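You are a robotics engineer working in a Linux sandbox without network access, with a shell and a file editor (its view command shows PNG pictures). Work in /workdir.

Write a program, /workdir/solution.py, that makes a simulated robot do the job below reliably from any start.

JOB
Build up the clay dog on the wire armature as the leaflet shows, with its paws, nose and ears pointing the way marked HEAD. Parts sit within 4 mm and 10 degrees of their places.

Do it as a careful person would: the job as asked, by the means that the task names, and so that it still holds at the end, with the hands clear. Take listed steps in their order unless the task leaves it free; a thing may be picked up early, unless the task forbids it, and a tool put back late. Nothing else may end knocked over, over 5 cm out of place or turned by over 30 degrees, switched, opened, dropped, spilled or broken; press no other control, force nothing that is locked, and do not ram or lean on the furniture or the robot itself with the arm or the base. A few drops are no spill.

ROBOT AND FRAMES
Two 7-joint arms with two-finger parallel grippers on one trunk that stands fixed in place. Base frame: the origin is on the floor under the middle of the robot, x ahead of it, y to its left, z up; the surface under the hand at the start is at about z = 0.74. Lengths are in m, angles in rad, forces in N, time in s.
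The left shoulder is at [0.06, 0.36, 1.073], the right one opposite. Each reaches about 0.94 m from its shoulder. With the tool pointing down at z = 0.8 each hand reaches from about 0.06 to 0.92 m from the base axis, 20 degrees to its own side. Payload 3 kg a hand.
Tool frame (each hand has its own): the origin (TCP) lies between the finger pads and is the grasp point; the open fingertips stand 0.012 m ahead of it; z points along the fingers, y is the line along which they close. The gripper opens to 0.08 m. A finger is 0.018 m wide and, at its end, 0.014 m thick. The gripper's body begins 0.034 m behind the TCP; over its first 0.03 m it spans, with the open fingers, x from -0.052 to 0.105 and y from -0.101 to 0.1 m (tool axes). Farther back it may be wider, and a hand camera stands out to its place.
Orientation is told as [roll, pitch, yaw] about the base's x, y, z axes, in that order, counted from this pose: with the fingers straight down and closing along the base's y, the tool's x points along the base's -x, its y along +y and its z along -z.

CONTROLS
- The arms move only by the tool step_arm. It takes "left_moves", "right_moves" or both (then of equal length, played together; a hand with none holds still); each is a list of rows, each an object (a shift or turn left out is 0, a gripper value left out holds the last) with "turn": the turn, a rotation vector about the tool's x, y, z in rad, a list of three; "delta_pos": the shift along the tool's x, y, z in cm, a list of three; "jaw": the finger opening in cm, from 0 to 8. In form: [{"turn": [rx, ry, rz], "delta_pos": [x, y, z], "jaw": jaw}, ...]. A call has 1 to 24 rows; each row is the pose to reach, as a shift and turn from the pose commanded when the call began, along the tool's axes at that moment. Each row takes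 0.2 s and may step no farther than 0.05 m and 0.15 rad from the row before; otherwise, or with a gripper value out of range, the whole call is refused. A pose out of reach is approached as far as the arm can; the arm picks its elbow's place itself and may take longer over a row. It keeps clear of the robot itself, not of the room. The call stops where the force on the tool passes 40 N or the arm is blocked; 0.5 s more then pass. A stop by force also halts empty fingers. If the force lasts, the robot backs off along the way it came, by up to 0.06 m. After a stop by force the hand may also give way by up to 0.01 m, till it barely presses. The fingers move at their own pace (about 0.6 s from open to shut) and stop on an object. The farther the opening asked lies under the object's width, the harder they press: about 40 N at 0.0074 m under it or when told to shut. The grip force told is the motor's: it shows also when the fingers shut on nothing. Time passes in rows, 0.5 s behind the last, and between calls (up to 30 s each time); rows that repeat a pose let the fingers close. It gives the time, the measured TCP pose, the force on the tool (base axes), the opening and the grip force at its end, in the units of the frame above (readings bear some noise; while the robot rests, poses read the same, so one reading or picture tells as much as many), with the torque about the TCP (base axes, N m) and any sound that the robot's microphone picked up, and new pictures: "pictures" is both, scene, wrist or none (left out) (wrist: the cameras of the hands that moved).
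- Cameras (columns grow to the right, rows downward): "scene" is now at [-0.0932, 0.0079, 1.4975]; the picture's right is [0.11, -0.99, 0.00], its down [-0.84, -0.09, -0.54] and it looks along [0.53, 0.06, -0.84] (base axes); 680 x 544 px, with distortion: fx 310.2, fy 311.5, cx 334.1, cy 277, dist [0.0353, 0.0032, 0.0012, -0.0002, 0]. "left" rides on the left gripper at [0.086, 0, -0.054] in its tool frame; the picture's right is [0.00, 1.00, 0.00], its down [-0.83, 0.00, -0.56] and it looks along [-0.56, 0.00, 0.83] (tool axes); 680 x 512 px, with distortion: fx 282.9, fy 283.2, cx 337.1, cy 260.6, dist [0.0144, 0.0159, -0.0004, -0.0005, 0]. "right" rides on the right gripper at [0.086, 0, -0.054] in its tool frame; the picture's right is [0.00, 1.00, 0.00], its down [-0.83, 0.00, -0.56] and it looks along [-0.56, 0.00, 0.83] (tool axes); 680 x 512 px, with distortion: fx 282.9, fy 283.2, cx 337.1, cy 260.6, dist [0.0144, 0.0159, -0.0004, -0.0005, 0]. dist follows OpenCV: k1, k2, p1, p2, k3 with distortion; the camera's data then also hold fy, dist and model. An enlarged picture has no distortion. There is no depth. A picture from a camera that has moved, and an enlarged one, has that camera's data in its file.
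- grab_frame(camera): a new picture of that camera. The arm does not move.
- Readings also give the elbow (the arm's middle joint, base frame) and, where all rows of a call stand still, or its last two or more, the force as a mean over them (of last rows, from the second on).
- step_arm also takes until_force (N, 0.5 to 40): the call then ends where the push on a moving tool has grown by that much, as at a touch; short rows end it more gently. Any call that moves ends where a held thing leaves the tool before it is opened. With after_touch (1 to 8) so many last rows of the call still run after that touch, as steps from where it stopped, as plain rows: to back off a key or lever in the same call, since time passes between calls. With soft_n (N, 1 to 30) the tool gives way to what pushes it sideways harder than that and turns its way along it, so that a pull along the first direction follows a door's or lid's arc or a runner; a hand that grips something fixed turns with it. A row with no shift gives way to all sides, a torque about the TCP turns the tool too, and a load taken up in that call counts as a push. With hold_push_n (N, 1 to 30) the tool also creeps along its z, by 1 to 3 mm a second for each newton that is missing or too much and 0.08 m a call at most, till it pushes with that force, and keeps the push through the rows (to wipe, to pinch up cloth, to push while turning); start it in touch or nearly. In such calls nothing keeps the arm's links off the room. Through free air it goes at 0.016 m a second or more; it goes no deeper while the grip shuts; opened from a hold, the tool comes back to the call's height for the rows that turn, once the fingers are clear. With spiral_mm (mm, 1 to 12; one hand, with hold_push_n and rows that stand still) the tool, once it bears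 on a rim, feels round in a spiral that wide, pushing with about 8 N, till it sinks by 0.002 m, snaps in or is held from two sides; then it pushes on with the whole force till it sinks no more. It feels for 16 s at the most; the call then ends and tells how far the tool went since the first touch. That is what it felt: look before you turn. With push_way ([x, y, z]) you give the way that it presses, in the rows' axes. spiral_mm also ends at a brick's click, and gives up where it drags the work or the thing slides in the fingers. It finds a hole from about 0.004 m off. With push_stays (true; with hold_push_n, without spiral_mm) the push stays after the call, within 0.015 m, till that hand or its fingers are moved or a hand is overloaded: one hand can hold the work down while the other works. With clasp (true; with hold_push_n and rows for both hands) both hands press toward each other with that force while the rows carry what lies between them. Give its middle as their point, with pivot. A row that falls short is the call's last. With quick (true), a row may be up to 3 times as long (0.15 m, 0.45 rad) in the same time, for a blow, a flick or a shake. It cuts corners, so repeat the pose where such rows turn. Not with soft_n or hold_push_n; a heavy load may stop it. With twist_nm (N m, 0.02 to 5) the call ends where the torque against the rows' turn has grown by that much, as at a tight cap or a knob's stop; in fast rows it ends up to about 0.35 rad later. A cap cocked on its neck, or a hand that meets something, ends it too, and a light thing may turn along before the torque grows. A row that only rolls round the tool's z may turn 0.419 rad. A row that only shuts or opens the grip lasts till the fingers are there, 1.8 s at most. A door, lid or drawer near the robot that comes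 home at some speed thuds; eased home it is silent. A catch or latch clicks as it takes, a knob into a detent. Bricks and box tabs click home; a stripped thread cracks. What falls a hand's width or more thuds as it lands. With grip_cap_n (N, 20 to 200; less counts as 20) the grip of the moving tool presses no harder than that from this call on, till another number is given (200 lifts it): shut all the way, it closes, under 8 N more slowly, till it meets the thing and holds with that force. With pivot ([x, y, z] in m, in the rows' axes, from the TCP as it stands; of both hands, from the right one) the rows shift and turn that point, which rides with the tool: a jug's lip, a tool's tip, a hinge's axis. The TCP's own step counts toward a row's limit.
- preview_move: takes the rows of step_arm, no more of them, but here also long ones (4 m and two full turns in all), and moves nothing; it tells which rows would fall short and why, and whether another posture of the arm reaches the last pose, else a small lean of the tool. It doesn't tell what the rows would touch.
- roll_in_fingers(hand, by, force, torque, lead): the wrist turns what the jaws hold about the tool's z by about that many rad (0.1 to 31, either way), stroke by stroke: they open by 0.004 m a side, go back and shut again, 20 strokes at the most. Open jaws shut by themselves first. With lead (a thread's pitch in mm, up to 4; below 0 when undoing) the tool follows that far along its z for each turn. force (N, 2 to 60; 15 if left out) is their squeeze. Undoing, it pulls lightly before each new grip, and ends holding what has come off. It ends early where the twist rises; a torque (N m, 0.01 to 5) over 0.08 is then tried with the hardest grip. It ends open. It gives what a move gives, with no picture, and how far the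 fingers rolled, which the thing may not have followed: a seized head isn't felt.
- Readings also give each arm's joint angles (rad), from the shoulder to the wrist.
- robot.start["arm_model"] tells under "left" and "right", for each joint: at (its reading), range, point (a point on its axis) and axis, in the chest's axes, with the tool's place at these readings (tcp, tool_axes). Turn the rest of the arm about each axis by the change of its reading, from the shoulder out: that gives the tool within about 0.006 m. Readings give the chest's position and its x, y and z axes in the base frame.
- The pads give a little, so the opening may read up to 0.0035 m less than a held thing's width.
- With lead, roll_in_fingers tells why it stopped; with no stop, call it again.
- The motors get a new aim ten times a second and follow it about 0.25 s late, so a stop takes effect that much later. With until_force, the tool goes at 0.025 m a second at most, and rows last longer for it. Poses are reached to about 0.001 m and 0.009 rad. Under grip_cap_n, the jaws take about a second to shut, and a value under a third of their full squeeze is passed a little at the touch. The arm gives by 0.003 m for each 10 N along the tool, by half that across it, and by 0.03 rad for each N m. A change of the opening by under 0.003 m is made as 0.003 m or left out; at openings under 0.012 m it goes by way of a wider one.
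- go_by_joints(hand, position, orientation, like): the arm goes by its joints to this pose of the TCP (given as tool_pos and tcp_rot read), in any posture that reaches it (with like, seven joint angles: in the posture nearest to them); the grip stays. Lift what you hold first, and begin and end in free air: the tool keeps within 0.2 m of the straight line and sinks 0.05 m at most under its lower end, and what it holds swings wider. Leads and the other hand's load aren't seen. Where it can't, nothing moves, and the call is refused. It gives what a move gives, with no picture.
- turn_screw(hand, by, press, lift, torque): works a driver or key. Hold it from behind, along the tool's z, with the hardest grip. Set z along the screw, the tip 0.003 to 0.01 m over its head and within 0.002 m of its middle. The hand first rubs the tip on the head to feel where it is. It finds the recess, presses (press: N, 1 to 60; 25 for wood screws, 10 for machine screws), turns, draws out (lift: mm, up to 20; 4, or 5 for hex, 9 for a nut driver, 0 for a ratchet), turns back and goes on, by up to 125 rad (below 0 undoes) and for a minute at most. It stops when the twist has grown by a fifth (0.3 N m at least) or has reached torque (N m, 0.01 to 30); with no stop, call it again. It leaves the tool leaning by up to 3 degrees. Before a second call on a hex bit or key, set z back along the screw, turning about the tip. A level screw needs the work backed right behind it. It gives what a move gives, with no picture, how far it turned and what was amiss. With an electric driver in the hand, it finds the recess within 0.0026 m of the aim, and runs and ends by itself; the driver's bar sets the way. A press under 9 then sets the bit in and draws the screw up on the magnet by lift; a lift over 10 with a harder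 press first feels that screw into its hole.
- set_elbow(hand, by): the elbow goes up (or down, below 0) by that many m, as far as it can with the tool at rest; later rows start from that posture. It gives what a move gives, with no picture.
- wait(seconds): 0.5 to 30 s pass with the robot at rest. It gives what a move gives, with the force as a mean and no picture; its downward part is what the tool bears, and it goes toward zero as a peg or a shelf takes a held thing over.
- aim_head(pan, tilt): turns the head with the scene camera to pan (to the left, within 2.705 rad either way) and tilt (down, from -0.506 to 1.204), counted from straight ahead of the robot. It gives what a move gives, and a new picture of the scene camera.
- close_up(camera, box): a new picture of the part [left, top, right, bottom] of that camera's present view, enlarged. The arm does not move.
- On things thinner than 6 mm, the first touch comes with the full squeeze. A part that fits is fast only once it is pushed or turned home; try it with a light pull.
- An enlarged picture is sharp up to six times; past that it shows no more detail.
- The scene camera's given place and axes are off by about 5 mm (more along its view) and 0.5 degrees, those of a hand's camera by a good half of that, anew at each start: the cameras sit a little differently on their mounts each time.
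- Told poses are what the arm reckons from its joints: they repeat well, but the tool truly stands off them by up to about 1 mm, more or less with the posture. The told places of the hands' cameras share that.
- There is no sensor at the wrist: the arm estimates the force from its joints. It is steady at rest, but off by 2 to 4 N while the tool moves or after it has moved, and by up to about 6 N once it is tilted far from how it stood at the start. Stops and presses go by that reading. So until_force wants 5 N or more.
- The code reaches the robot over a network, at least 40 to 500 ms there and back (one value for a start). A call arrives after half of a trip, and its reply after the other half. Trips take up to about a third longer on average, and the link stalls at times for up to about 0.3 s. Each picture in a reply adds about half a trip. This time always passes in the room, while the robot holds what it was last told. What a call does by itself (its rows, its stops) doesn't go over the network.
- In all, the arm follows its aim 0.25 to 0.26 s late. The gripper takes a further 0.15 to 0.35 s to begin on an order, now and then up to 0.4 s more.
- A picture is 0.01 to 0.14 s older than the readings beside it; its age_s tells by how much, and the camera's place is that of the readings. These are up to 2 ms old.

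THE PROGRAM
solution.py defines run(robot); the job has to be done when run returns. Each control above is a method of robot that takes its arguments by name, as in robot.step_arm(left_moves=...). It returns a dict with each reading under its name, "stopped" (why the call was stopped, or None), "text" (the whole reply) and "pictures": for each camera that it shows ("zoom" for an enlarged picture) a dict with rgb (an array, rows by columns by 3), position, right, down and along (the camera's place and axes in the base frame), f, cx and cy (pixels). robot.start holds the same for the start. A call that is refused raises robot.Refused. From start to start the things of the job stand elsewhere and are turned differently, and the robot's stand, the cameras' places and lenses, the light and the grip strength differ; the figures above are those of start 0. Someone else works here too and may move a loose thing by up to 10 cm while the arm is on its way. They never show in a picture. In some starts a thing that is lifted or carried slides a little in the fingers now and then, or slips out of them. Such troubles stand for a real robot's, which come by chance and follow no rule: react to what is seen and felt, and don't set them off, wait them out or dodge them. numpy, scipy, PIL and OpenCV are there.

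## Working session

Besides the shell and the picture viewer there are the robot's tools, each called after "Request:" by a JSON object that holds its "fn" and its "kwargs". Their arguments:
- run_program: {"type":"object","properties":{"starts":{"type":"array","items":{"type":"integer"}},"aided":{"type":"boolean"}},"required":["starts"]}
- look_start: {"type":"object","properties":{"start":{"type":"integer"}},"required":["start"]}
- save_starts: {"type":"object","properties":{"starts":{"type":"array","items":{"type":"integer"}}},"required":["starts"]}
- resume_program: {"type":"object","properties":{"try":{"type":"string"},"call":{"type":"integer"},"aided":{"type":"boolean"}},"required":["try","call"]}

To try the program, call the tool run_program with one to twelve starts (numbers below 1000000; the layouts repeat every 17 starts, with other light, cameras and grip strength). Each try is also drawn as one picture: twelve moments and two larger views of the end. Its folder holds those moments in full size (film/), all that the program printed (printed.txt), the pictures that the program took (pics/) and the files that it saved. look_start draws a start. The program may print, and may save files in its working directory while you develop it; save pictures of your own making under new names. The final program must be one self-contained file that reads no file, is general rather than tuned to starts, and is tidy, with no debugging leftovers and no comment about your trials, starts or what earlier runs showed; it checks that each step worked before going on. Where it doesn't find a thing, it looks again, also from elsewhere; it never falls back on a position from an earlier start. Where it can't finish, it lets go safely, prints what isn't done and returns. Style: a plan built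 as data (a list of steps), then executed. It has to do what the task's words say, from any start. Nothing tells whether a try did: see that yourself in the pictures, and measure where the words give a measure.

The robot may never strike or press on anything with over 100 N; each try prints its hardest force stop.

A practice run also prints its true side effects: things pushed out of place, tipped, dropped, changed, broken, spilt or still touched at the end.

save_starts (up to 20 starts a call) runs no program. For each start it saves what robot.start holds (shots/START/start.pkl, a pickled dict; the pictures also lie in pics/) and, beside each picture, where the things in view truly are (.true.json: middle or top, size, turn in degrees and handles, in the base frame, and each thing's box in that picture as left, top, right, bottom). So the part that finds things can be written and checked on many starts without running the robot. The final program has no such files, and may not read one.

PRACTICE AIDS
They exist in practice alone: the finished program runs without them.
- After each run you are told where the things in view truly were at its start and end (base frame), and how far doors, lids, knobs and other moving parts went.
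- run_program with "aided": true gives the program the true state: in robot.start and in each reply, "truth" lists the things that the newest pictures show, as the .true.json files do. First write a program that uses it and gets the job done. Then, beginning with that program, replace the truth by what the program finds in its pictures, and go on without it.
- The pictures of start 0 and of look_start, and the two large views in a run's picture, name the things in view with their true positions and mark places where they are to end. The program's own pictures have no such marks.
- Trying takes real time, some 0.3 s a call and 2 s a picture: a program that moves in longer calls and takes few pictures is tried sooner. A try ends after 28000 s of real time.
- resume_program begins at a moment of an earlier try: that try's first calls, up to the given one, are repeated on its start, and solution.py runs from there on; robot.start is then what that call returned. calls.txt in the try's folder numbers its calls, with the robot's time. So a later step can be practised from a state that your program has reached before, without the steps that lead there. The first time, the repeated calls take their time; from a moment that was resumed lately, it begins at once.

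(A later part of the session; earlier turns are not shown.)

View /workdir/runs/002_start0/film.png

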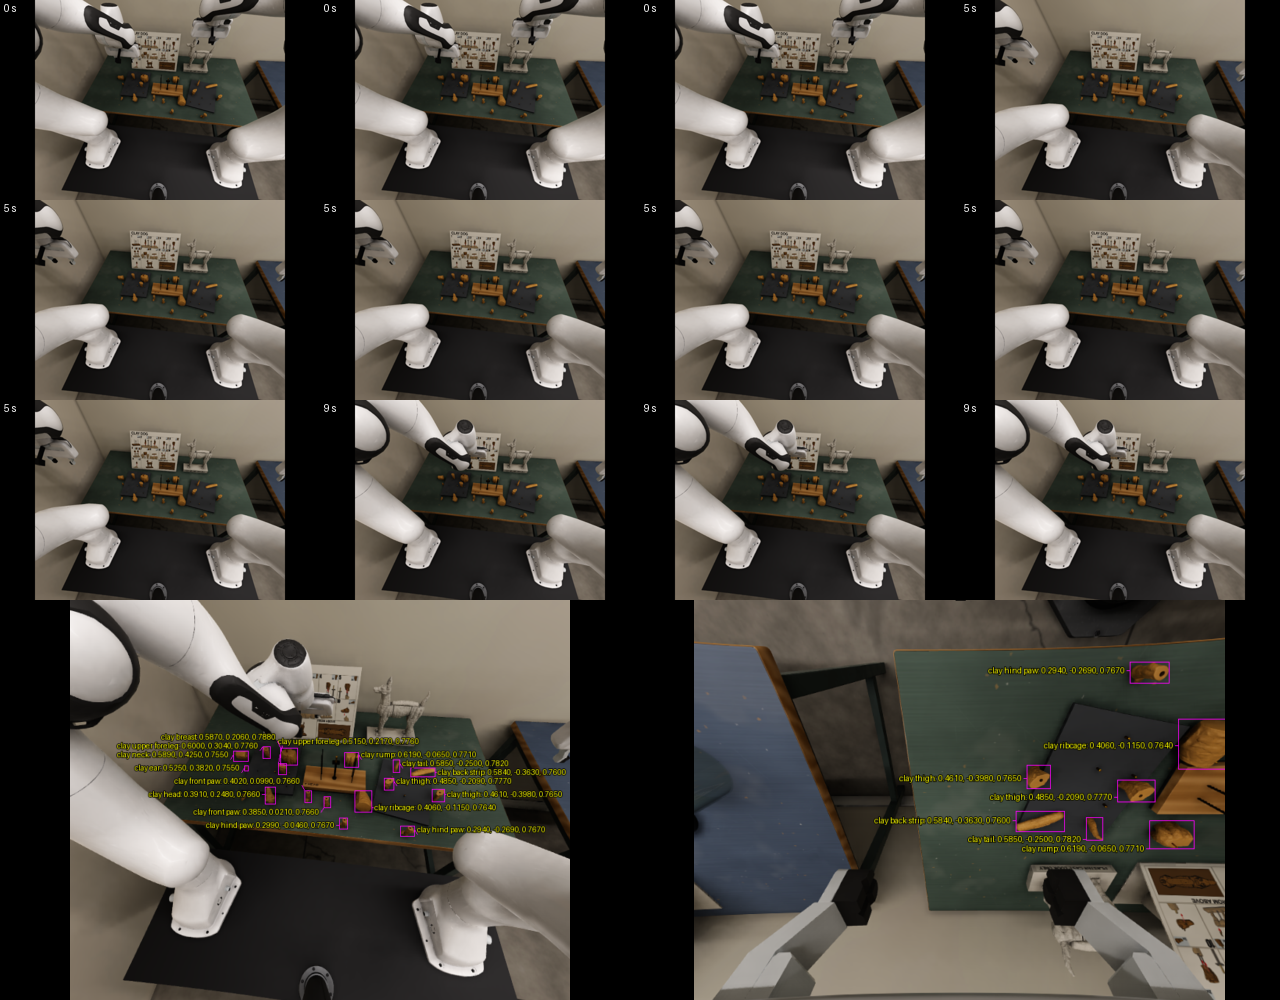

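View /workdir/runs/002_start0/pics/004_zoom.png

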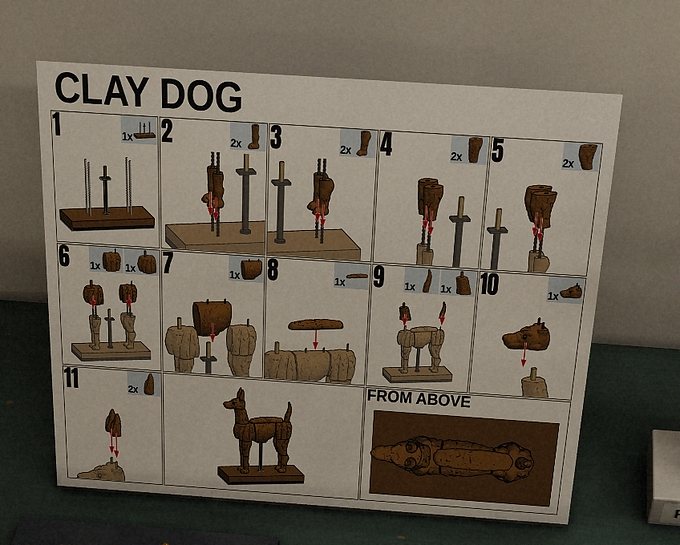

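View /workdir/runs/002_start0/pics/005_zoom.png

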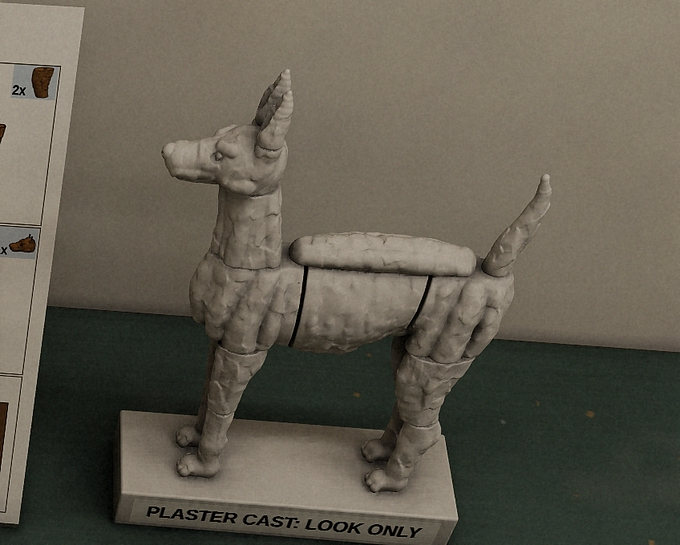

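View /workdir/runs/002_start0/pics/006_zoom.png

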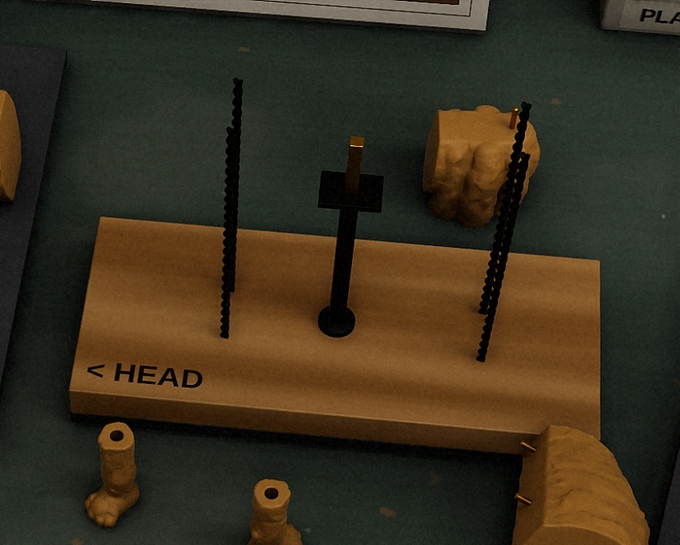

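View /workdir/runs/002_start0/pics/008_left.png

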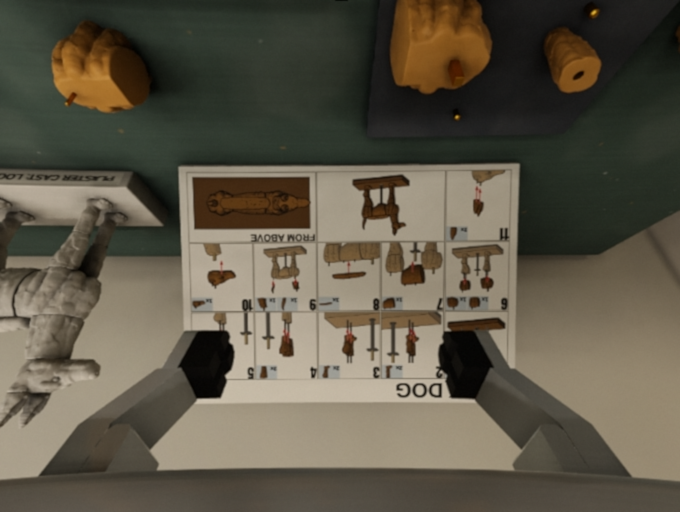

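```bash
cd /workdir; cat > solution.py <<'EOF'
import numpy as np, json
from scipy.spatial.transform import Rotation as Rot
R0=np.diag([-1.,1,-1])
def proj(p,X):
    d=np.array(X)-p['position']
    x,y,z=d@p['right'],d@p['down'],d@p['along']
    return p['cx']+p['f']*x/z,p['cy']+p['f']*y/z,z
def zoom(robot,cam,p,X,half):
    u,v,z=proj(p,X); w=max(half*p['f']/z,57); h=w*0.75
    l=int(np.clip(u-w,0,680-2*w)); t=int(np.clip(v-h,0,512-2*h))
    return robot.close_up(camera=cam,box=[l,t,int(l+2*w),int(t+2*h)])
def run(robot):
    open('/workdir/dev.txt').read()
    r=robot.go_by_joints(hand='right',position=[0.35,-0.55,1.1],orientation=[0,0,0])
    r=robot.go_by_joints(hand='left',position=[0.58,0.13,1.03],orientation=[0,-0.5,0])
    r=robot.go_by_joints(hand='left',position=[0.60,0.13,1.03],orientation=[0,-0.8,0])
    r=robot.grab_frame(camera='left')
    for b in [[150,60,350,210],[340,60,540,210],[150,180,350,330],[340,180,540,330]]:
        r=robot.close_up(camera='left',box=b)
EOF
touch dev.txt
```

```text
(no output)
```

Request:
{"fn": "run_program", "kwargs": {"starts": [0], "aided": true}}

```text
start 0: the program ran to its end; ended at 8 s after 8 calls; force stops 0; side effects: none; picture: runs/003_start0/film.png
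truly, at the start (base frame, m): clay front paw middle [0.402, 0.099, 0.766], turned -36.0 degrees; clay front paw middle [0.385, 0.021, 0.766], turned 137.0 degrees; clay hind paw middle [0.294, -0.269, 0.767], turned -128.0 degrees; clay hind paw middle [0.299, -0.046, 0.767], turned -149.0 degrees; clay upper foreleg middle [0.6, 0.304, 0.776], turned 58.0 degrees; clay upper foreleg middle [0.515, 0.217, 0.776], turned -105.0 degrees; clay thigh middle [0.461, -0.398, 0.765], turned 131.0 degrees; clay thigh middle [0.485, -0.209, 0.777], turned -52.0 degrees; clay breast middle [0.587, 0.206, 0.788], turned -90.0 degrees; clay rump middle [0.619, -0.065, 0.771], turned -86.0 degrees; clay ribcage middle [0.406, -0.115, 0.764], turned -5.0 degrees; clay back strip middle [0.584, -0.363, 0.76], turned 112.0 degrees; clay neck middle [0.589, 0.425, 0.755], turned -170.0 degrees; clay tail middle [0.585, -0.25, 0.782], turned -23.0 degrees; clay head middle [0.391, 0.248, 0.766], turned -159.0 degrees; clay ear middle [0.525, 0.382, 0.755], turned -165.0 degrees
truly, at the end (base frame, m): clay front paw middle [0.402, 0.099, 0.766], turned -36.0 degrees; clay front paw middle [0.385, 0.021, 0.766], turned 137.0 degrees; clay hind paw middle [0.294, -0.269, 0.767], turned -128.0 degrees; clay hind paw middle [0.299, -0.046, 0.767], turned -149.0 degrees; clay upper foreleg middle [0.6, 0.304, 0.776], turned 58.0 degrees; clay upper foreleg middle [0.515, 0.217, 0.776], turned -105.0 degrees; clay thigh middle [0.461, -0.398, 0.765], turned 131.0 degrees; clay thigh middle [0.485, -0.209, 0.777], turned -52.0 degrees; clay breast middle [0.587, 0.206, 0.788], turned -90.0 degrees; clay rump middle [0.619, -0.065, 0.771], turned -86.0 degrees; clay ribcage middle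 [0.406, -0.115, 0.764], turned -5.0 degrees; clay back strip middle [0.584, -0.363, 0.76], turned 112.0 degrees; clay neck middle [0.589, 0.425, 0.755], turned -170.0 degrees; clay tail middle [0.585, -0.25, 0.782], turned -23.0 degrees; clay head middle [0.391, 0.248, 0.766], turned -159.0 degrees; clay ear middle [0.525, 0.382, 0.755], turned -165.0 degrees
```

```bash
cd /workdir; ls runs/003_start0/pics; python3 -c "
import cv2,numpy as np
ims=[cv2.imread(f'runs/003_start0/pics/00{i}_zoom.png') for i in (5,6,7,8)]
print([i.shape for i in ims])
cv2.imwrite('v/a.png',np.vstack([np.hstack(ims[:2]),np.hstack(ims[2:])])[::-1,::-1])
"
```

```text
000_left.json
000_left.png
000_right.json
000_right.png
000_scene.json
000_scene.png
005_left.json
005_left.png
006_zoom.json
006_zoom.png
007_zoom.json
007_zoom.png
008_zoom.json
008_zoom.png
009_zoom.json
009_zoom.png[ WARN:0@0.011] global loadsave.cpp:275 findDecoder imread_('runs/003_start0/pics/005_zoom.png'): can't open/read file: check file path/integrity
Traceback (most recent call last):
  File "<string>", line 4, in <module>
    print([i.shape for i in ims])
           ^^^^^^^
AttributeError: 'NoneType' object has no attribute 'shape'
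```

View /workdir/v/a.png

```text
The path /workdir/v/a.png does not exist. Please provide a valid path.
```

```bash
cd /workdir; python3 -c "
import cv2,numpy as np
ims=[cv2.imread(f'runs/003_start0/pics/00{i}_zoom.png') for i in (6,7,8,9)]
print([i.shape for i in ims])
cv2.imwrite('v/a.png',np.vstack([np.hstack(ims[:2]),np.hstack(ims[2:])])[::-1,::-1])
"
```

```text
[(513, 680, 3), (513, 680, 3), (513, 680, 3), (513, 680, 3)]
```

View /workdir/v/a.png

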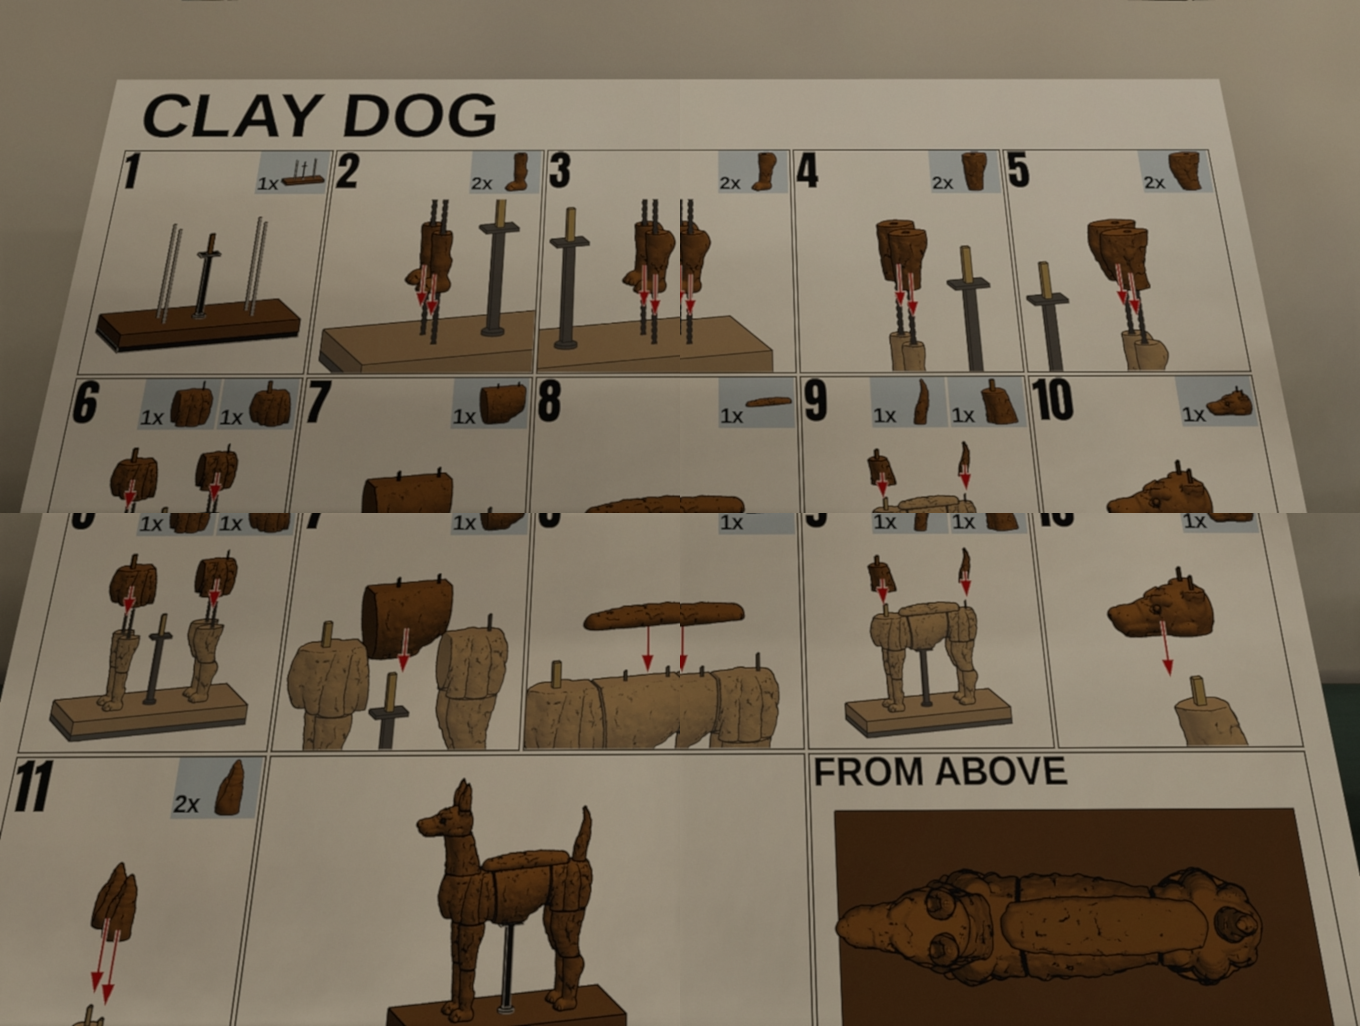

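```bash
mkdir -p /workdir/dev; cd /workdir; cat > dev/lib.py <<'EOF'
import numpy as np, json, pickle, time
from scipy.spatial.transform import Rotation as Rot
R0=np.diag([-1.,1,-1])
def T(R=None,p=None):
    M=np.eye(4)
    if R is not None: M[:3,:3]=R
    if p is not None: M[:3,3]=p
    return M
def inv(M): return T(M[:3,:3].T,-M[:3,:3].T@M[:3,3])
def rv(v): return Rot.from_rotvec(v).as_matrix()
def Rz(a): return rv([0,0,a])
def Ry(a): return rv([0,a,0])
def Rx(a): return rv([a,0,0])
def logR(R): return Rot.from_matrix(R).as_rotvec()
def tool(r,h): return T(Rot.from_euler('xyz',r[h+'_tcp_rot']).as_matrix()@R0,r[h+'_tool_pos'])
def rpy(R): return Rot.from_matrix(R@R0).as_euler('xyz')
def camT(p): 
    R=np.stack([p['right'],p['down'],p['along']],1); u,_,v=np.linalg.svd(R)
    return T(u@v,p['position'])
a_=np.arctan2(0.5622,0.8271)
MOUNT=T(np.array([[0,1,0],[-np.cos(a_),0,-np.sin(a_)],[-np.sin(a_),0,np.cos(a_)]]).T,[0.0865,0,-0.054])
def proj(p,X):
    d=np.array(X)-p['position']
    x,y,z=d@p['right'],d@p['down'],d@p['along']
    return p['cx']+p['f']*x/z,p['cy']+p['f']*y/z,z
class Bot:
    def __init__(s,robot):
        s.rb=robot; s.r=robot.start; s.log=[]; s.intr={c:p for c,p in robot.start.get('pictures',{}).items()}
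        s.t0=time.time()
    def pose(s,h): return tool(s.r,h)
    def upd(s,r):
        s.r=r
        if r.get('stopped'): print('STOP',r['stopped'])
        return r
    def rows(s,h,goals,jaw=None,step=0.04,ang=0.13,hold=0):
        A=s.pose(h); B=A; out=[]
        for G in goals:
            w=logR(B[:3,:3].T@G[:3,:3]); d=G[:3,3]-B[:3,3]
            n=max(1,int(np.ceil(max(np.linalg.norm(d)/step,np.linalg.norm(w)/ang))))
            for i in range(1,n+1):
                out.append(T(B[:3,:3]@rv(w*i/n),B[:3,3]+d*i/n))
            B=G
        return out+[B]*hold
    def move(s,h,*goals,jaw=None,step=0.04,ang=0.13,hold=0,**kw):
        P=s.rows(h,goals,jaw,step,ang,hold)
        while P:
            A=inv(s.pose(h)); rows=[]
            for M in P[:24]:
                D=A@M; row={'turn':logR(D[:3,:3]).tolist(),'delta_pos':(D[:3,3]*100).tolist()}
                if jaw is not None: row['jaw']=jaw*100
                rows.append(row)
            P=P[24:]
            r=s.upd(s.rb.step_arm(**{h+'_moves':rows},**kw))
            if r['stopped']: break
        return r
    def jaw(s,h,w,**kw):
        return s.upd(s.rb.step_arm(**{h+'_moves':[{'jaw':w*100}]},**kw))
    def go(s,h,G,**kw):
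        return s.upd(s.rb.go_by_joints(hand=h,position=G[:3,3].tolist(),orientation=rpy(G[:3,:3]).tolist(),**kw))
    def rec(s,p,cam,tag):
        q=dict(p); q['cam']=cam; q['tag']=tag; q['reading']={k:v for k,v in s.r.items() if k.startswith('left') or k.startswith('right')}
        s.log.append(q); return q
    def grab(s,cam,tag=''):
        r=s.rb.grab_frame(camera=cam); s.truth=r.get('truth')
        return s.rec(r['pictures'][cam],cam,tag)
    def box(s,cam,b,tag=''):
        r=s.rb.close_up(camera=cam,box=[int(v) for v in b]); s.truth=r.get('truth')
        return s.rec(r['pictures']['zoom'],cam,tag)
    def zoom(s,cam,X,half,tag=''):
        C=s.pose(cam)@MOUNT; x,y,z=(inv(C)@np.append(X,1))[:3]
        u,v=337+283*x/z,260+283*y/z
        h=min(max(half*283/z*np.linalg.norm([x,y,z])/z,43),250); w=h*4/3
        l=int(np.clip(u-w,0,680-2*w)); t=int(np.clip(v-h,0,512-2*h))
        return s.box(cam,[l,t,l+2*w,t+2*h],tag)
    def save(s,name):
        import cv2
        for q in s.log:
            if 'rgb' in q: q['png']=cv2.imencode('.png',q.pop('rgb'))[1]
        pickle.dump(s.log,open(name,'wb')); print('real time',time.time()-s.t0)
def view(X,dist,az,el,tilt=None):
    """tool pose whose camera looks at X along azimuth az, el below the horizon; tilt = forward tilt of the tool"""
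    d=np.array([np.cos(el)*np.cos(az),np.cos(el)*np.sin(az),-np.sin(el)])
    if tilt is None: tilt=np.pi/2-a_-el
    R=Rz(az)@Ry(-tilt)@R0
    return T(R,np.array(X)-dist*d-R@MOUNT[:3,3])
def down(p,yaw=0,tilt=0): return T(Rz(yaw)@Ry(-tilt)@R0,p)
def load(name):
    import cv2
    L=pickle.load(open(name,'rb'))
    for q in L: q['rgb']=cv2.imdecode(q.pop('png'),1)
    return L
def sheet(ims,name,cols=3,scale=1,flip=True,labels=None):
    import cv2
    ims=[cv2.resize(i[::-1,::-1] if flip else i,(int(680*scale),int(512*scale)),interpolation=cv2.INTER_AREA) for i in ims]
    for k,i in enumerate(ims): cv2.putText(i,str(labels[k]) if labels else str(k),(4,16),0,0.5,(255,255,0),1)
    while len(ims)%cols: ims.append(ims[0]*0)
    cv2.imwrite(name,np.vstack([np.hstack(ims[i:i+cols]) for i in range(0,len(ims),cols)])[:,:,::-1])
EOF
cat > solution.py <<'EOF'
import sys; sys.path.insert(0,'/workdir/dev')
from lib import *
def run(robot):
    b=Bot(robot); D=np.radians
    print(robot.start['truth'][:2] if isinstance(robot.start['truth'],list) else robot.start['truth'])
    # gripper seen from the other hand
    P=np.array([0.42,-0.1,1.02])
    b.move('right',down(P,0))
    b.move('left',view(P+[0,0,0.04],0.33,D(-90),0))
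    for yaw in (0,45,90,135):
        b.move('right',down(P,D(yaw)),hold=2); b.zoom('left',P+[0,0,0.05],0.1,'grip')
    b.move('right',down(P,0))
    b.move('right',down([0.35,-0.45,1.05],0))
    A=np.array([0.51,0.0,0.83])
    for az,el in ((-90,10),(-60,15),(-30,15),(0,15),(0,45),(0,85)):
        b.move('left',view(A,0.28,D(az),D(el)),hold=2); b.zoom('left',A,0.09,'arm')
    b.save('exp.pkl')
EOF
```

```text
(no output)
```

Request:
{"fn": "run_program", "kwargs": {"starts": [0], "aided": true}}

```text
start 0: the program ran to its end; ended at 38 s after 24 calls; force stops 0; side effects: none; picture: runs/004_start0/film.png
truly, at the start (base frame, m): clay front paw middle [0.402, 0.099, 0.766], turned -36.0 degrees; clay front paw middle [0.385, 0.021, 0.766], turned 137.0 degrees; clay hind paw middle [0.294, -0.269, 0.767], turned -128.0 degrees; clay hind paw middle [0.299, -0.046, 0.767], turned -149.0 degrees; clay upper foreleg middle [0.6, 0.304, 0.776], turned 58.0 degrees; clay upper foreleg middle [0.515, 0.217, 0.776], turned -105.0 degrees; clay thigh middle [0.461, -0.398, 0.765], turned 131.0 degrees; clay thigh middle [0.485, -0.209, 0.777], turned -52.0 degrees; clay breast middle [0.587, 0.206, 0.788], turned -90.0 degrees; clay rump middle [0.619, -0.065, 0.771], turned -86.0 degrees; clay ribcage middle [0.406, -0.115, 0.764], turned -5.0 degrees; clay back strip middle [0.584, -0.363, 0.76], turned 112.0 degrees; clay neck middle [0.589, 0.425, 0.755], turned -170.0 degrees; clay tail middle [0.585, -0.25, 0.782], turned -23.0 degrees; clay head middle [0.391, 0.248, 0.766], turned -159.0 degrees; clay ear middle [0.525, 0.382, 0.755], turned -165.0 degrees
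truly, at the end (base frame, m): clay front paw middle [0.402, 0.099, 0.766], turned -36.0 degrees; clay front paw middle [0.385, 0.021, 0.766], turned 137.0 degrees; clay hind paw middle [0.294, -0.269, 0.767], turned -128.0 degrees; clay hind paw middle [0.299, -0.046, 0.767], turned -149.0 degrees; clay upper foreleg middle [0.6, 0.304, 0.776], turned 58.0 degrees; clay upper foreleg middle [0.515, 0.217, 0.776], turned -105.0 degrees; clay thigh middle [0.461, -0.398, 0.765], turned 131.0 degrees; clay thigh middle [0.485, -0.209, 0.777], turned -52.0 degrees; clay breast middle [0.587, 0.206, 0.788], turned -90.0 degrees; clay rump middle [0.619, -0.065, 0.771], turned -86.0 degrees; clay ribcage middle [0.406, -0.115, 0.764], turned -5.0 degrees; clay back strip middle [0.584, -0.363, 0.76], turned 112.0 degrees; clay neck middle [0.589, 0.425, 0.755], turned -170.0 degrees; clay tail middle [0.585, -0.25, 0.782], turned -23.0 degrees; clay head middle [0.391, 0.248, 0.766], turned -159.0 degrees; clay ear middle [0.525, 0.382, 0.755], turned -165.0 degrees
[{'name': 'clay front paw', 'centre': [0.402, 0.099, 0.766], 'size': [0.028, 0.019, 0.052], 'yaw': -36.0, 'tilt': 0, 'foot_top_z': [0.74, 0.792]}, {'name': 'clay front paw', 'centre': [0.385, 0.021, 0.766], 'size': [0.028, 0.019, 0.052], 'yaw': 137.0, 'tilt': 0, 'foot_top_z': [0.74, 0.792]}]
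real time 28.16343379020691
```

```bash
cd /workdir; ls runs/004_start0; python3 -c "
import sys; sys.path.insert(0,'dev')
from lib import *
L=load('runs/004_start0/exp.pkl')
sheet([q['rgb'] for q in L[:4]],'v/a.png',2)
sheet([q['rgb'] for q in L[4:]],'v/b.png',3,0.8)
for q in L[:4]: print(q['position'],q['f'],q['reading']['right_tool_pos'])
"
```

```text
calls.txt
exp.pkl
film
film.png
pics
printed.txt
solution.py
[0.4193 0.2301 1.0606] 846.2 [0.42, -0.0998, 1.02]
[0.4193 0.2302 1.0606] 846.2 [0.4202, -0.1, 1.0201]
[0.4193 0.2301 1.0606] 846.2 [0.42, -0.1003, 1.0198]
[0.4193 0.2301 1.0606] 846.2 [0.4197, -0.0997, 1.02]
```

View /workdir/v/a.png

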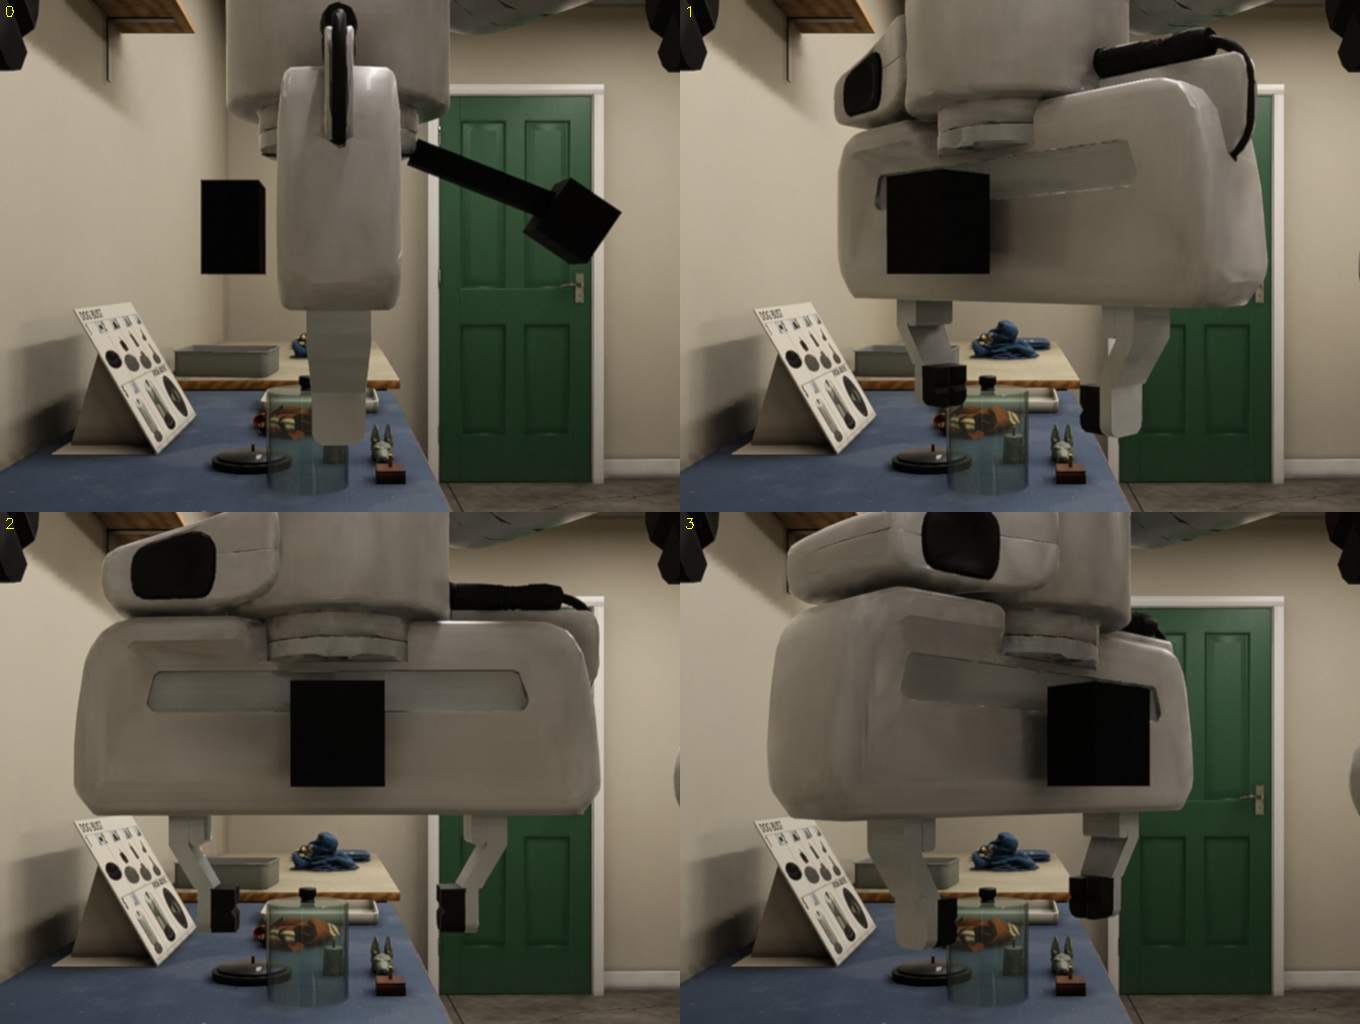

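View /workdir/v/b.png

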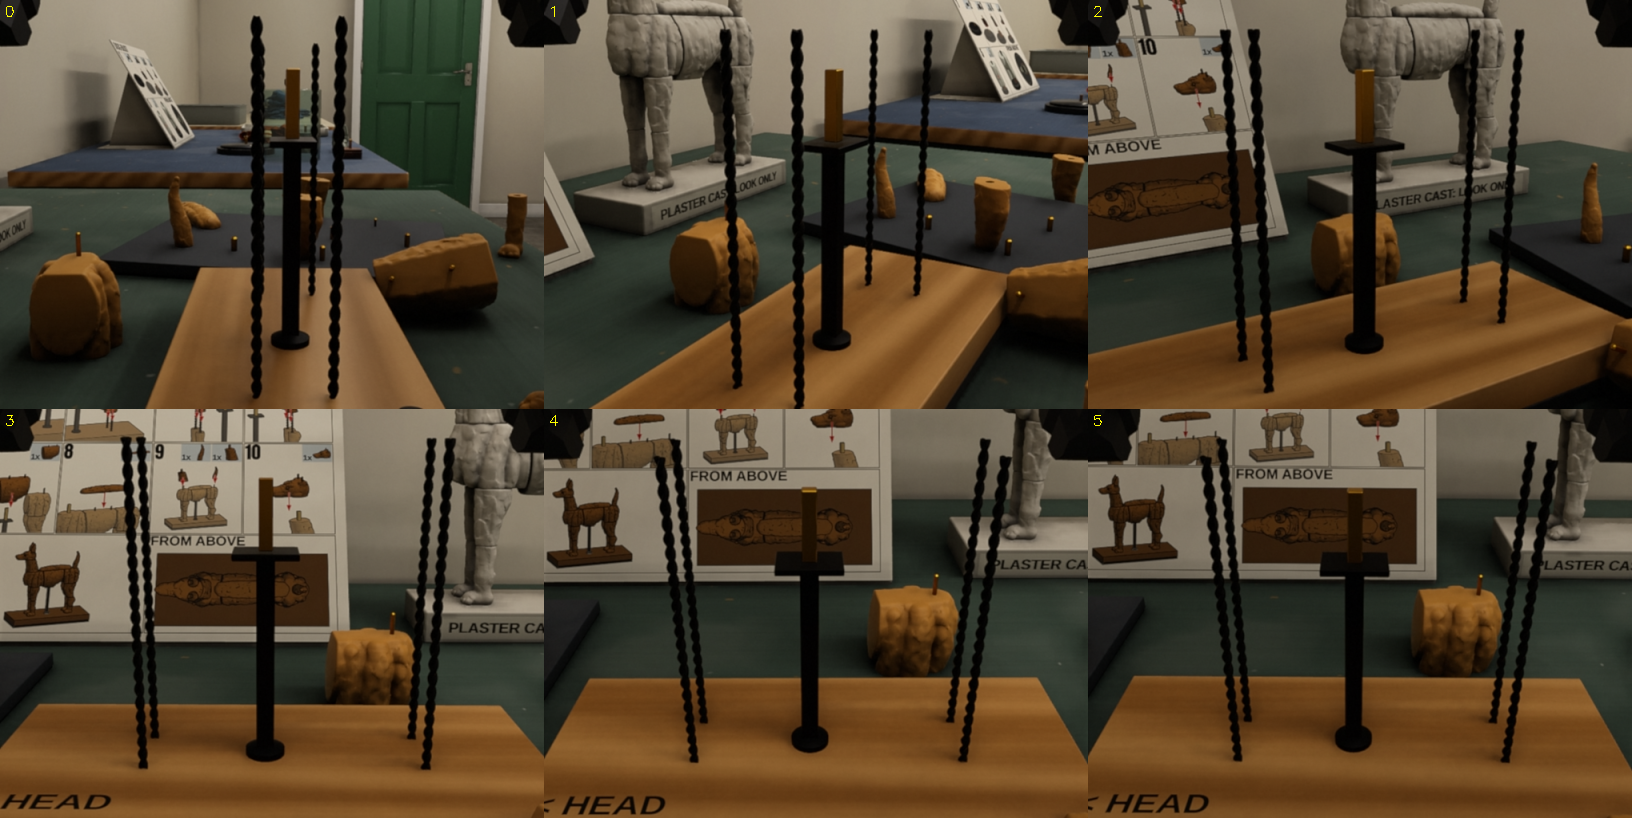

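```bash
cd /workdir; cat runs/004_start0/calls.txt | tail -14; python3 -c "
import sys; sys.path.insert(0,'dev')
from lib import *
L=load('runs/004_start0/exp.pkl')
np.set_printoptions(precision=4,suppress=True)
for q in L[4:]: 
    r=q['reading']; print(r['left_tool_pos'],r['left_tcp_rot'],r['left_joint angles'],r['left_elbow']); print((inv(tool(r,'left'))@camT(q))[:3].ravel())
A=np.array([0.51,0.0,0.83]);D=np.radians
for az,el in ((-90,10),(-60,15),(-30,15),(0,15),(0,45),(0,85)): G=view(A,0.28,D(az),D(el)); print(G[:3,3],rpy(G[:3,:3]))
"
python3 - <<'EOF'
import pickle,numpy as np
for i in range(17):
    d=pickle.load(open(f'/workdir/shots/{i}/start.pkl','rb'))
    print(i,d['left_tool_pos'],d['left_tcp_rot'],d['right_tool_pos'],d['chest position'],d['head pan, tilt'],d['arm_model']['left']['point'][0],d['pictures']['left']['f'],d['pictures']['scene']['f'],d['pictures']['scene']['position'])
EOF
```

```text
11 20.1 s step_arm
12 22.7 s step_arm
13 25.1 s step_arm
14 25.3 s close_up
15 27.5 s step_arm
16 27.8 s close_up
17 32.5 s step_arm
18 32.7 s close_up
19 35.0 s step_arm
20 35.1 s close_up
21 36.7 s step_arm
22 36.9 s close_up
23 37.8 s step_arm
24 38.0 s close_up
[0.5101, 0.1766, 0.9021] [-0.005, -0.803, -1.562] [0.866, 0.176, -0.677, 2.443, 1.312, 0.934, -2.402] [0.176, 0.3029, 1.373]
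[-0.0002 -0.8265 -0.5629  0.0857  1.     -0.0002 -0.0002 -0.001   0.
 -0.5629  0.8265 -0.0539]
[0.4246, 0.1472, 0.9186] [-0.002, -0.71, -1.05] [1.042, -0.15, -0.475, 2.719, 1.89, 0.265, -2.318] [0.105, 0.3568, 1.3958]
[ 0.0006 -0.8259 -0.5638  0.0863  1.      0.0005  0.0004 -0.0009 -0.0001
 -0.5638  0.8259 -0.0538]
[0.3634, 0.0852, 0.9176] [0.004, -0.712, -0.527] [-0.454, -0.696, 1.585, 2.735, 2.307, 0.267, -1.452] [-0.0869, 0.1961, 1.315]
[ 0.0003 -0.8265 -0.563   0.0866  1.      0.0009 -0.0008 -0.0009  0.0012
 -0.563   0.8265 -0.0544]
[0.3401, -0.0, 0.9184] [-0.004, -0.714, 0.005] [-1.025, -0.531, 2.281, 2.246, 2.426, -0.469, -1.14] [0.0059, 0.1511, 1.318]
[ 0.0008 -0.8276 -0.5614  0.0869  1.      0.001  -0.     -0.0007  0.0006
 -0.5614  0.8276 -0.0547]
[0.3687, 0.0002, 0.9484] [0.002, -0.496, -0.003] [-1.333, -0.396, 2.349, 2.059, 2.85, -0.578, -1.827] [0.0761, 0.1759, 1.3421]
[ 0.0004 -0.8273 -0.5617  0.0869  1.      0.0013 -0.0012 -0.0005  0.0017
 -0.5617  0.8273 -0.0546]
[0.3709, 0.0007, 0.9487] [-0.011, -0.489, 0.004] [-1.353, -0.387, 2.358, 2.059, 2.859, -0.571, -1.841] [0.0792, 0.1779, 1.3439]
[-0.0004 -0.8277 -0.5611  0.087   1.     -0.0001 -0.0005 -0.0006  0.0004
 -0.5611  0.8277 -0.0545]
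[0.51   0.1767 0.903 ] [ 0.     -0.7993 -1.5708]
[0.4252 0.147  0.9181] [ 0.     -0.712  -1.0472]
[0.363  0.0848 0.9181] [-0.     -0.712  -0.5236]
[0.3403 0.     0.9181] [ 0.    -0.712  0.   ]
[0.4071 0.     0.9911] [ 0.     -0.1884  0.    ]
[0.5348 0.     1.0196] [0.     0.5097 0.    ]
0 [0.5171, 0.2954, 1.0069] [0.0, 0.0, 0.0] [0.6338, -0.2027, 1.0894] [-0.0001, -0.0, 1.0731] [0.11, 1.004] [0.06, 0.36, 0.0] 282.9 310.2 [-0.0932  0.0079  1.4975]
1 [0.5986, 0.2538, 1.0496] [0.0, 0.0, 0.0] [0.4994, -0.195, 1.0062] [-0.0001, 0.0001, 1.0729] [-0.026, 0.944] [0.06, 0.36, 0.0] 282.9 300.5 [-0.0889 -0.0019  1.5019]
2 [0.5346, 0.4497, 1.0425] [0.0, 0.0, 0.0] [0.5673, -0.12, 1.0737] [-0.0001, -0.0, 1.073] [0.133, 1.086] [0.06, 0.36, 0.0] 282.9 295.2 [-0.0988  0.0087  1.4919]
3 [0.5313, 0.198, 1.0072] [0.0, 0.0, 0.0] [0.5364, -0.3648, 1.0881] [0.0, 0.0001, 1.073] [-0.07, 0.93] [0.06, 0.36, 0.0] 282.9 324.9 [-0.0883 -0.0052  1.5029]
4 [0.5783, 0.2758, 1.001] [0.0, 0.0, 0.0] [0.5748, -0.2974, 1.0029] [-0.0, -0.0001, 1.0729] [-0.01, 0.948] [0.06, 0.36, 0.0] 282.9 299.1 [-8.9000e-02 -7.0000e-04  1.5017e+00]
5 [0.5357, 0.3476, 1.0946] [0.0, 0.0, -0.002] [0.4068, -0.0553, 1.0897] [-0.0, -0.0001, 1.0731] [0.192, 0.908] [0.06, 0.36, 0.0] 282.9 288.1 [-0.0882  0.0149  1.5047]
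6 [0.5748, 0.1673, 0.9967] [0.0, 0.0, 0.0] [0.4599, -0.2502, 1.0718] [0.0001, -0.0001, 1.0732] [-0.047, 0.976] [0.06, 0.36, 0.0] 282.9 299.5 [-0.091  -0.0034  1.4995]
7 [0.5792, 0.2962, 1.0906] [0.0, 0.0, 0.0] [0.6427, -0.2632, 1.0103] [0.0002, -0.0001, 1.073] [0.115, 0.974] [0.06, 0.36, 0.0] 282.9 251.2 [-0.0913  0.0085  1.4996]
8 [0.5525, 0.1954, 0.9999] [0.0, 0.0, 0.0] [0.5007, -0.2701, 0.9885] [0.0001, 0.0, 1.0729] [0.091, 0.927] [0.06, 0.36, 0.0] 282.9 280.2 [-0.0881  0.0069  1.5032]
9 [0.4682, 0.2779, 1.0915] [0.0, 0.0, 0.0] [0.5441, -0.142, 1.0678] [-0.0, -0.0001, 1.0731] [0.028, 0.897] [0.06, 0.36, 0.0] 282.9 324.0 [-0.0861  0.0022  1.5055]
10 [0.6125, 0.2994, 1.0556] [-0.002, -0.002, -0.002] [0.6433, -0.2526, 1.0674] [0.0001, 0.0001, 1.0731] [0.026, 0.92] [0.06, 0.36, 0.0] 282.9 265.7 [-0.0874  0.002   1.5038]
11 [0.6447, 0.2566, 0.9894] [0.0, 0.0, 0.003] [0.5981, -0.2356, 1.0119] [-0.0001, -0.0, 1.0729] [0.066, 0.831] [0.06, 0.36, 0.0] 282.9 276.7 [-0.0826  0.0054  1.5108]
12 [0.4802, 0.2242, 1.0449] [0.0, 0.002, -0.009] [0.5478, -0.2301, 1.0839] [-0.0001, 0.0001, 1.0728] [-0.028, 0.881] [0.06, 0.36, 0.0] 282.9 272.3 [-0.0853 -0.0022  1.5067]
13 [0.4113, 0.3101, 1.0392] [0.0, 0.0, 0.0] [0.565, -0.1206, 0.9994] [0.0001, -0.0001, 1.073] [0.087, 0.922] [0.06, 0.36, 0.0] 282.9 272.1 [-0.0878  0.0066  1.5036]
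14 [0.5188, 0.2527, 1.0648] [0.009, 0.0, -0.003] [0.6512, -0.1706, 1.0071] [-0.0001, 0.0001, 1.0731] [0.108, 0.897] [0.06, 0.36, 0.0] 282.9 257.4 [-0.0865  0.0085  1.5055]
15 [0.4985, 0.1232, 1.022] [0.0, 0.0, 0.0] [0.5146, -0.2874, 1.0704] [0.0, -0.0, 1.0732] [0.021, 0.871] [0.06, 0.36, 0.0] 282.9 315.6 [-0.0847  0.0016  1.5075]
16 [0.578, 0.2405, 1.0193] [0.0, 0.0, 0.0] [0.5626, -0.2347, 1.0026] [0.0001, 0.0, 1.0729] [0.077, 0.908] [0.06, 0.36, 0.0] 282.9 258.5 [-0.087   0.0059  1.5046]
```

```bash
cd /workdir; cat >> dev/lib.py <<'EOF'

def skew(a):
    K=np.zeros(a.shape[:-1]+(3,3)); K[...,0,1]=-a[...,2];K[...,0,2]=a[...,1];K[...,1,2]=-a[...,0]
    return K-np.swapaxes(K,-1,-2)
class Kin:
    def __init__(s,start,h):
        m=start['arm_model'][h]; C=np.array(start['chest axes']).T; c=np.array(start['chest position'])
        s.at=np.array(m['at']); s.lo,s.hi=np.array(m['range']).T
        s.pt=np.array(m['point'])@C.T+c; ax=np.array(m['axis'])@C.T; s.ax=ax/np.linalg.norm(ax,axis=1)[:,None]
        u,_,v=np.linalg.svd(C@np.array(m['tool_axes']).T); s.T0=T(u@v,C@np.array(m['tcp'])+c)
        s.K=skew(s.ax); s.KK=s.K@s.K
        s.rest=np.array([0,0,0,2.2,0,1.0,-0.8]); s.w=np.array([.3,.1,1,.05,1,.3,.1])
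    def fk(s,q):
        q=np.atleast_2d(q); n=len(q); d=q-s.at
        E=np.eye(3)+np.sin(d)[...,None,None]*s.K+(1-np.cos(d))[...,None,None]*s.KK
        R=np.tile(np.eye(3),(n,1,1)); p=np.zeros((n,3)); P=[];A=[]
        for i in range(7):
            P.append(R@s.pt[i]+p); A.append(R@s.ax[i])
            R=R@E[:,i]; p=P[-1]-R@s.pt[i]
        M=np.tile(np.eye(4),(n,1,1)); M[:,:3,:3]=R@s.T0[:3,:3]; M[:,:3,3]=R@s.T0[:3,3]+p
        return M,np.stack(P,1),np.stack(A,1)
    def cost(s,q):
        edge=np.minimum(q-s.lo,s.hi-q)
        return (s.w*(q-s.rest)**2).sum(-1)+(20*np.maximum(0.45-edge,0)**2).sum(-1)+20*np.maximum(0.5-q[...,5],0)**2
    def ik(s,G,q,iters=60,pull=0.25):
        q=np.array(np.broadcast_to(q,(len(G),7)))
        for it in range(iters):
            M,P,A=s.fk(q)
            e=np.hstack([G[:,:3,3]-M[:,:3,3],0.3*Rot.from_matrix(G[:,:3,:3]@M[:,:3,:3].transpose(0,2,1)).as_rotvec()])
            J=np.concatenate([np.cross(A,M[:,None,:3,3]-P),0.3*A],2).transpose(0,2,1)
            g=s.w*(q-s.rest)+20*(np.maximum(q-s.hi+0.45,0)-np.maximum(s.lo+0.45-q,0)); g[:,5]-=20*np.maximum(0.5-q[:,5],0)
            g=-np.clip(g*pull*(it<iters-8),-0.15,0.15)
            dq=g+(J.transpose(0,2,1)@np.linalg.solve(J@J.transpose(0,2,1)+2e-4*np.eye(6),e[...,None]-J@g[...,None]))[...,0]
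            dq*=np.minimum(1,0.4/(np.abs(dq).max(1,keepdims=True)+1e-9))
            q=np.clip(q+dq,s.lo+0.06,s.hi-0.06)
        return q,np.linalg.norm(e,axis=1)<1e-3
    def solve(s,G):
        G=np.array(G).reshape(-1,4,4); n=len(G)
        seeds=np.array([s.rest+[0,0,0,0,0,0,d] for d in (-1.8,0,1.8)])
        q,ok=s.ik(np.repeat(G,3,0),np.tile(seeds,(n,1)))
        c=np.where(ok,s.cost(q),np.inf).reshape(n,3); k=c.argmin(1)
        return q.reshape(n,3,7)[np.arange(n),k],c.min(1)
def goto(b,h,G,settle=True):
    if not hasattr(b,'kin'): b.kin={k:Kin(b.rb.start,k) for k in ('left','right')}
    q,c=b.kin[h].solve(G)
    if not np.isfinite(c[0]): print('no ik',h,G[:3,3]); return None
    try: r=b.go(h,G,like=q[0].tolist())
    except b.rb.Refused as e: print('refused',e); return None
    dq=np.array(r[h+'_joint angles'])-q[0]
    if np.abs(dq).max()>0.1: print('posture differs',np.round(dq,2))
    if settle: r=b.upd(b.rb.wait(seconds=0.5))
    return r
EOF
python3 - <<'EOF'
import sys; sys.path.insert(0,'/workdir/dev')
from lib import *
np.set_printoptions(precision=3,suppress=True,linewidth=200)
st=pickle.load(open('/workdir/shots/0/start.pkl','rb'))
k=Kin(st,'left'); L=load('/workdir/runs/004_start0/exp.pkl')
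for q in L[4:]:
    r=q['reading']; M=k.fk(np.array(r['left_joint angles']))[0][0]; print((M[:3,3]-r['left_tool_pos'])*1e3,logR(M[:3,:3]@tool(r,'left')[:3,:3].T))
A=np.array([0.51,0.0,0.88]);D=np.radians
for h in ('left','right'):
  k=Kin(st,h); sg=1 if h=='left' else -1
  for el in (0,15,30,50):
    azs=np.arange(-180,181,30)
    t=time.time(); q,c=k.solve([view(A,0.22,D(az*sg),D(el)) for az in azs]); print(h,el,np.round(c,1),round(time.time()-t,2))
print(azs)
EOF
```

```text
[ 0.176 -0.234  0.657] [-0.    -0.001 -0.001]
[0.289 0.276 0.219] [-0.001 -0.002  0.001]
[-0.142 -0.078  0.155] [-0.001 -0.001  0.   ]
[ 0.597 -0.037 -0.069] [-0.  0.  0.]
[-0.154 -0.126  0.242] [ 0. -0. -0.]
[0.371 0.163 0.026] [-0.     0.001  0.001]
left 0 [ inf  0.8  1.1  2.3  5.6  inf 10.9  4.2  inf  inf  inf  inf  inf] 0.03
left 15 [ 1.   0.6  0.8  1.5  4.5 20.5  6.3  3.9  inf  inf  inf  inf  1. ] 0.02
left 30 [0.6 0.4 0.4 0.6 1.5 2.9 1.2 2.5 inf inf 1.7 0.9 0.6] 0.03
left 50 [0.4 0.3 0.2 0.1 0.1 0.2 0.4 0.7 2.5 inf 1.7 0.6 0.4] 0.02
right 0 [ inf  0.8  1.1  2.3  5.6  inf 10.9  4.2  inf  inf  inf  inf  inf] 0.02
right 15 [ 1.   0.6  0.8  1.5  4.5 20.5  6.3  3.9  inf  inf  inf  inf  1. ] 0.02
right 30 [0.6 0.4 0.4 0.6 1.5 2.9 1.2 2.5 inf inf 1.7 0.9 0.6] 0.02
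right 50 [0.4 0.3 0.2 0.1 0.1 0.2 0.4 0.7 2.5 inf 1.7 0.6 0.4] 0.02
[-180 -150 -120  -90  -60  -30    0   30   60   90  120  150  180]
```

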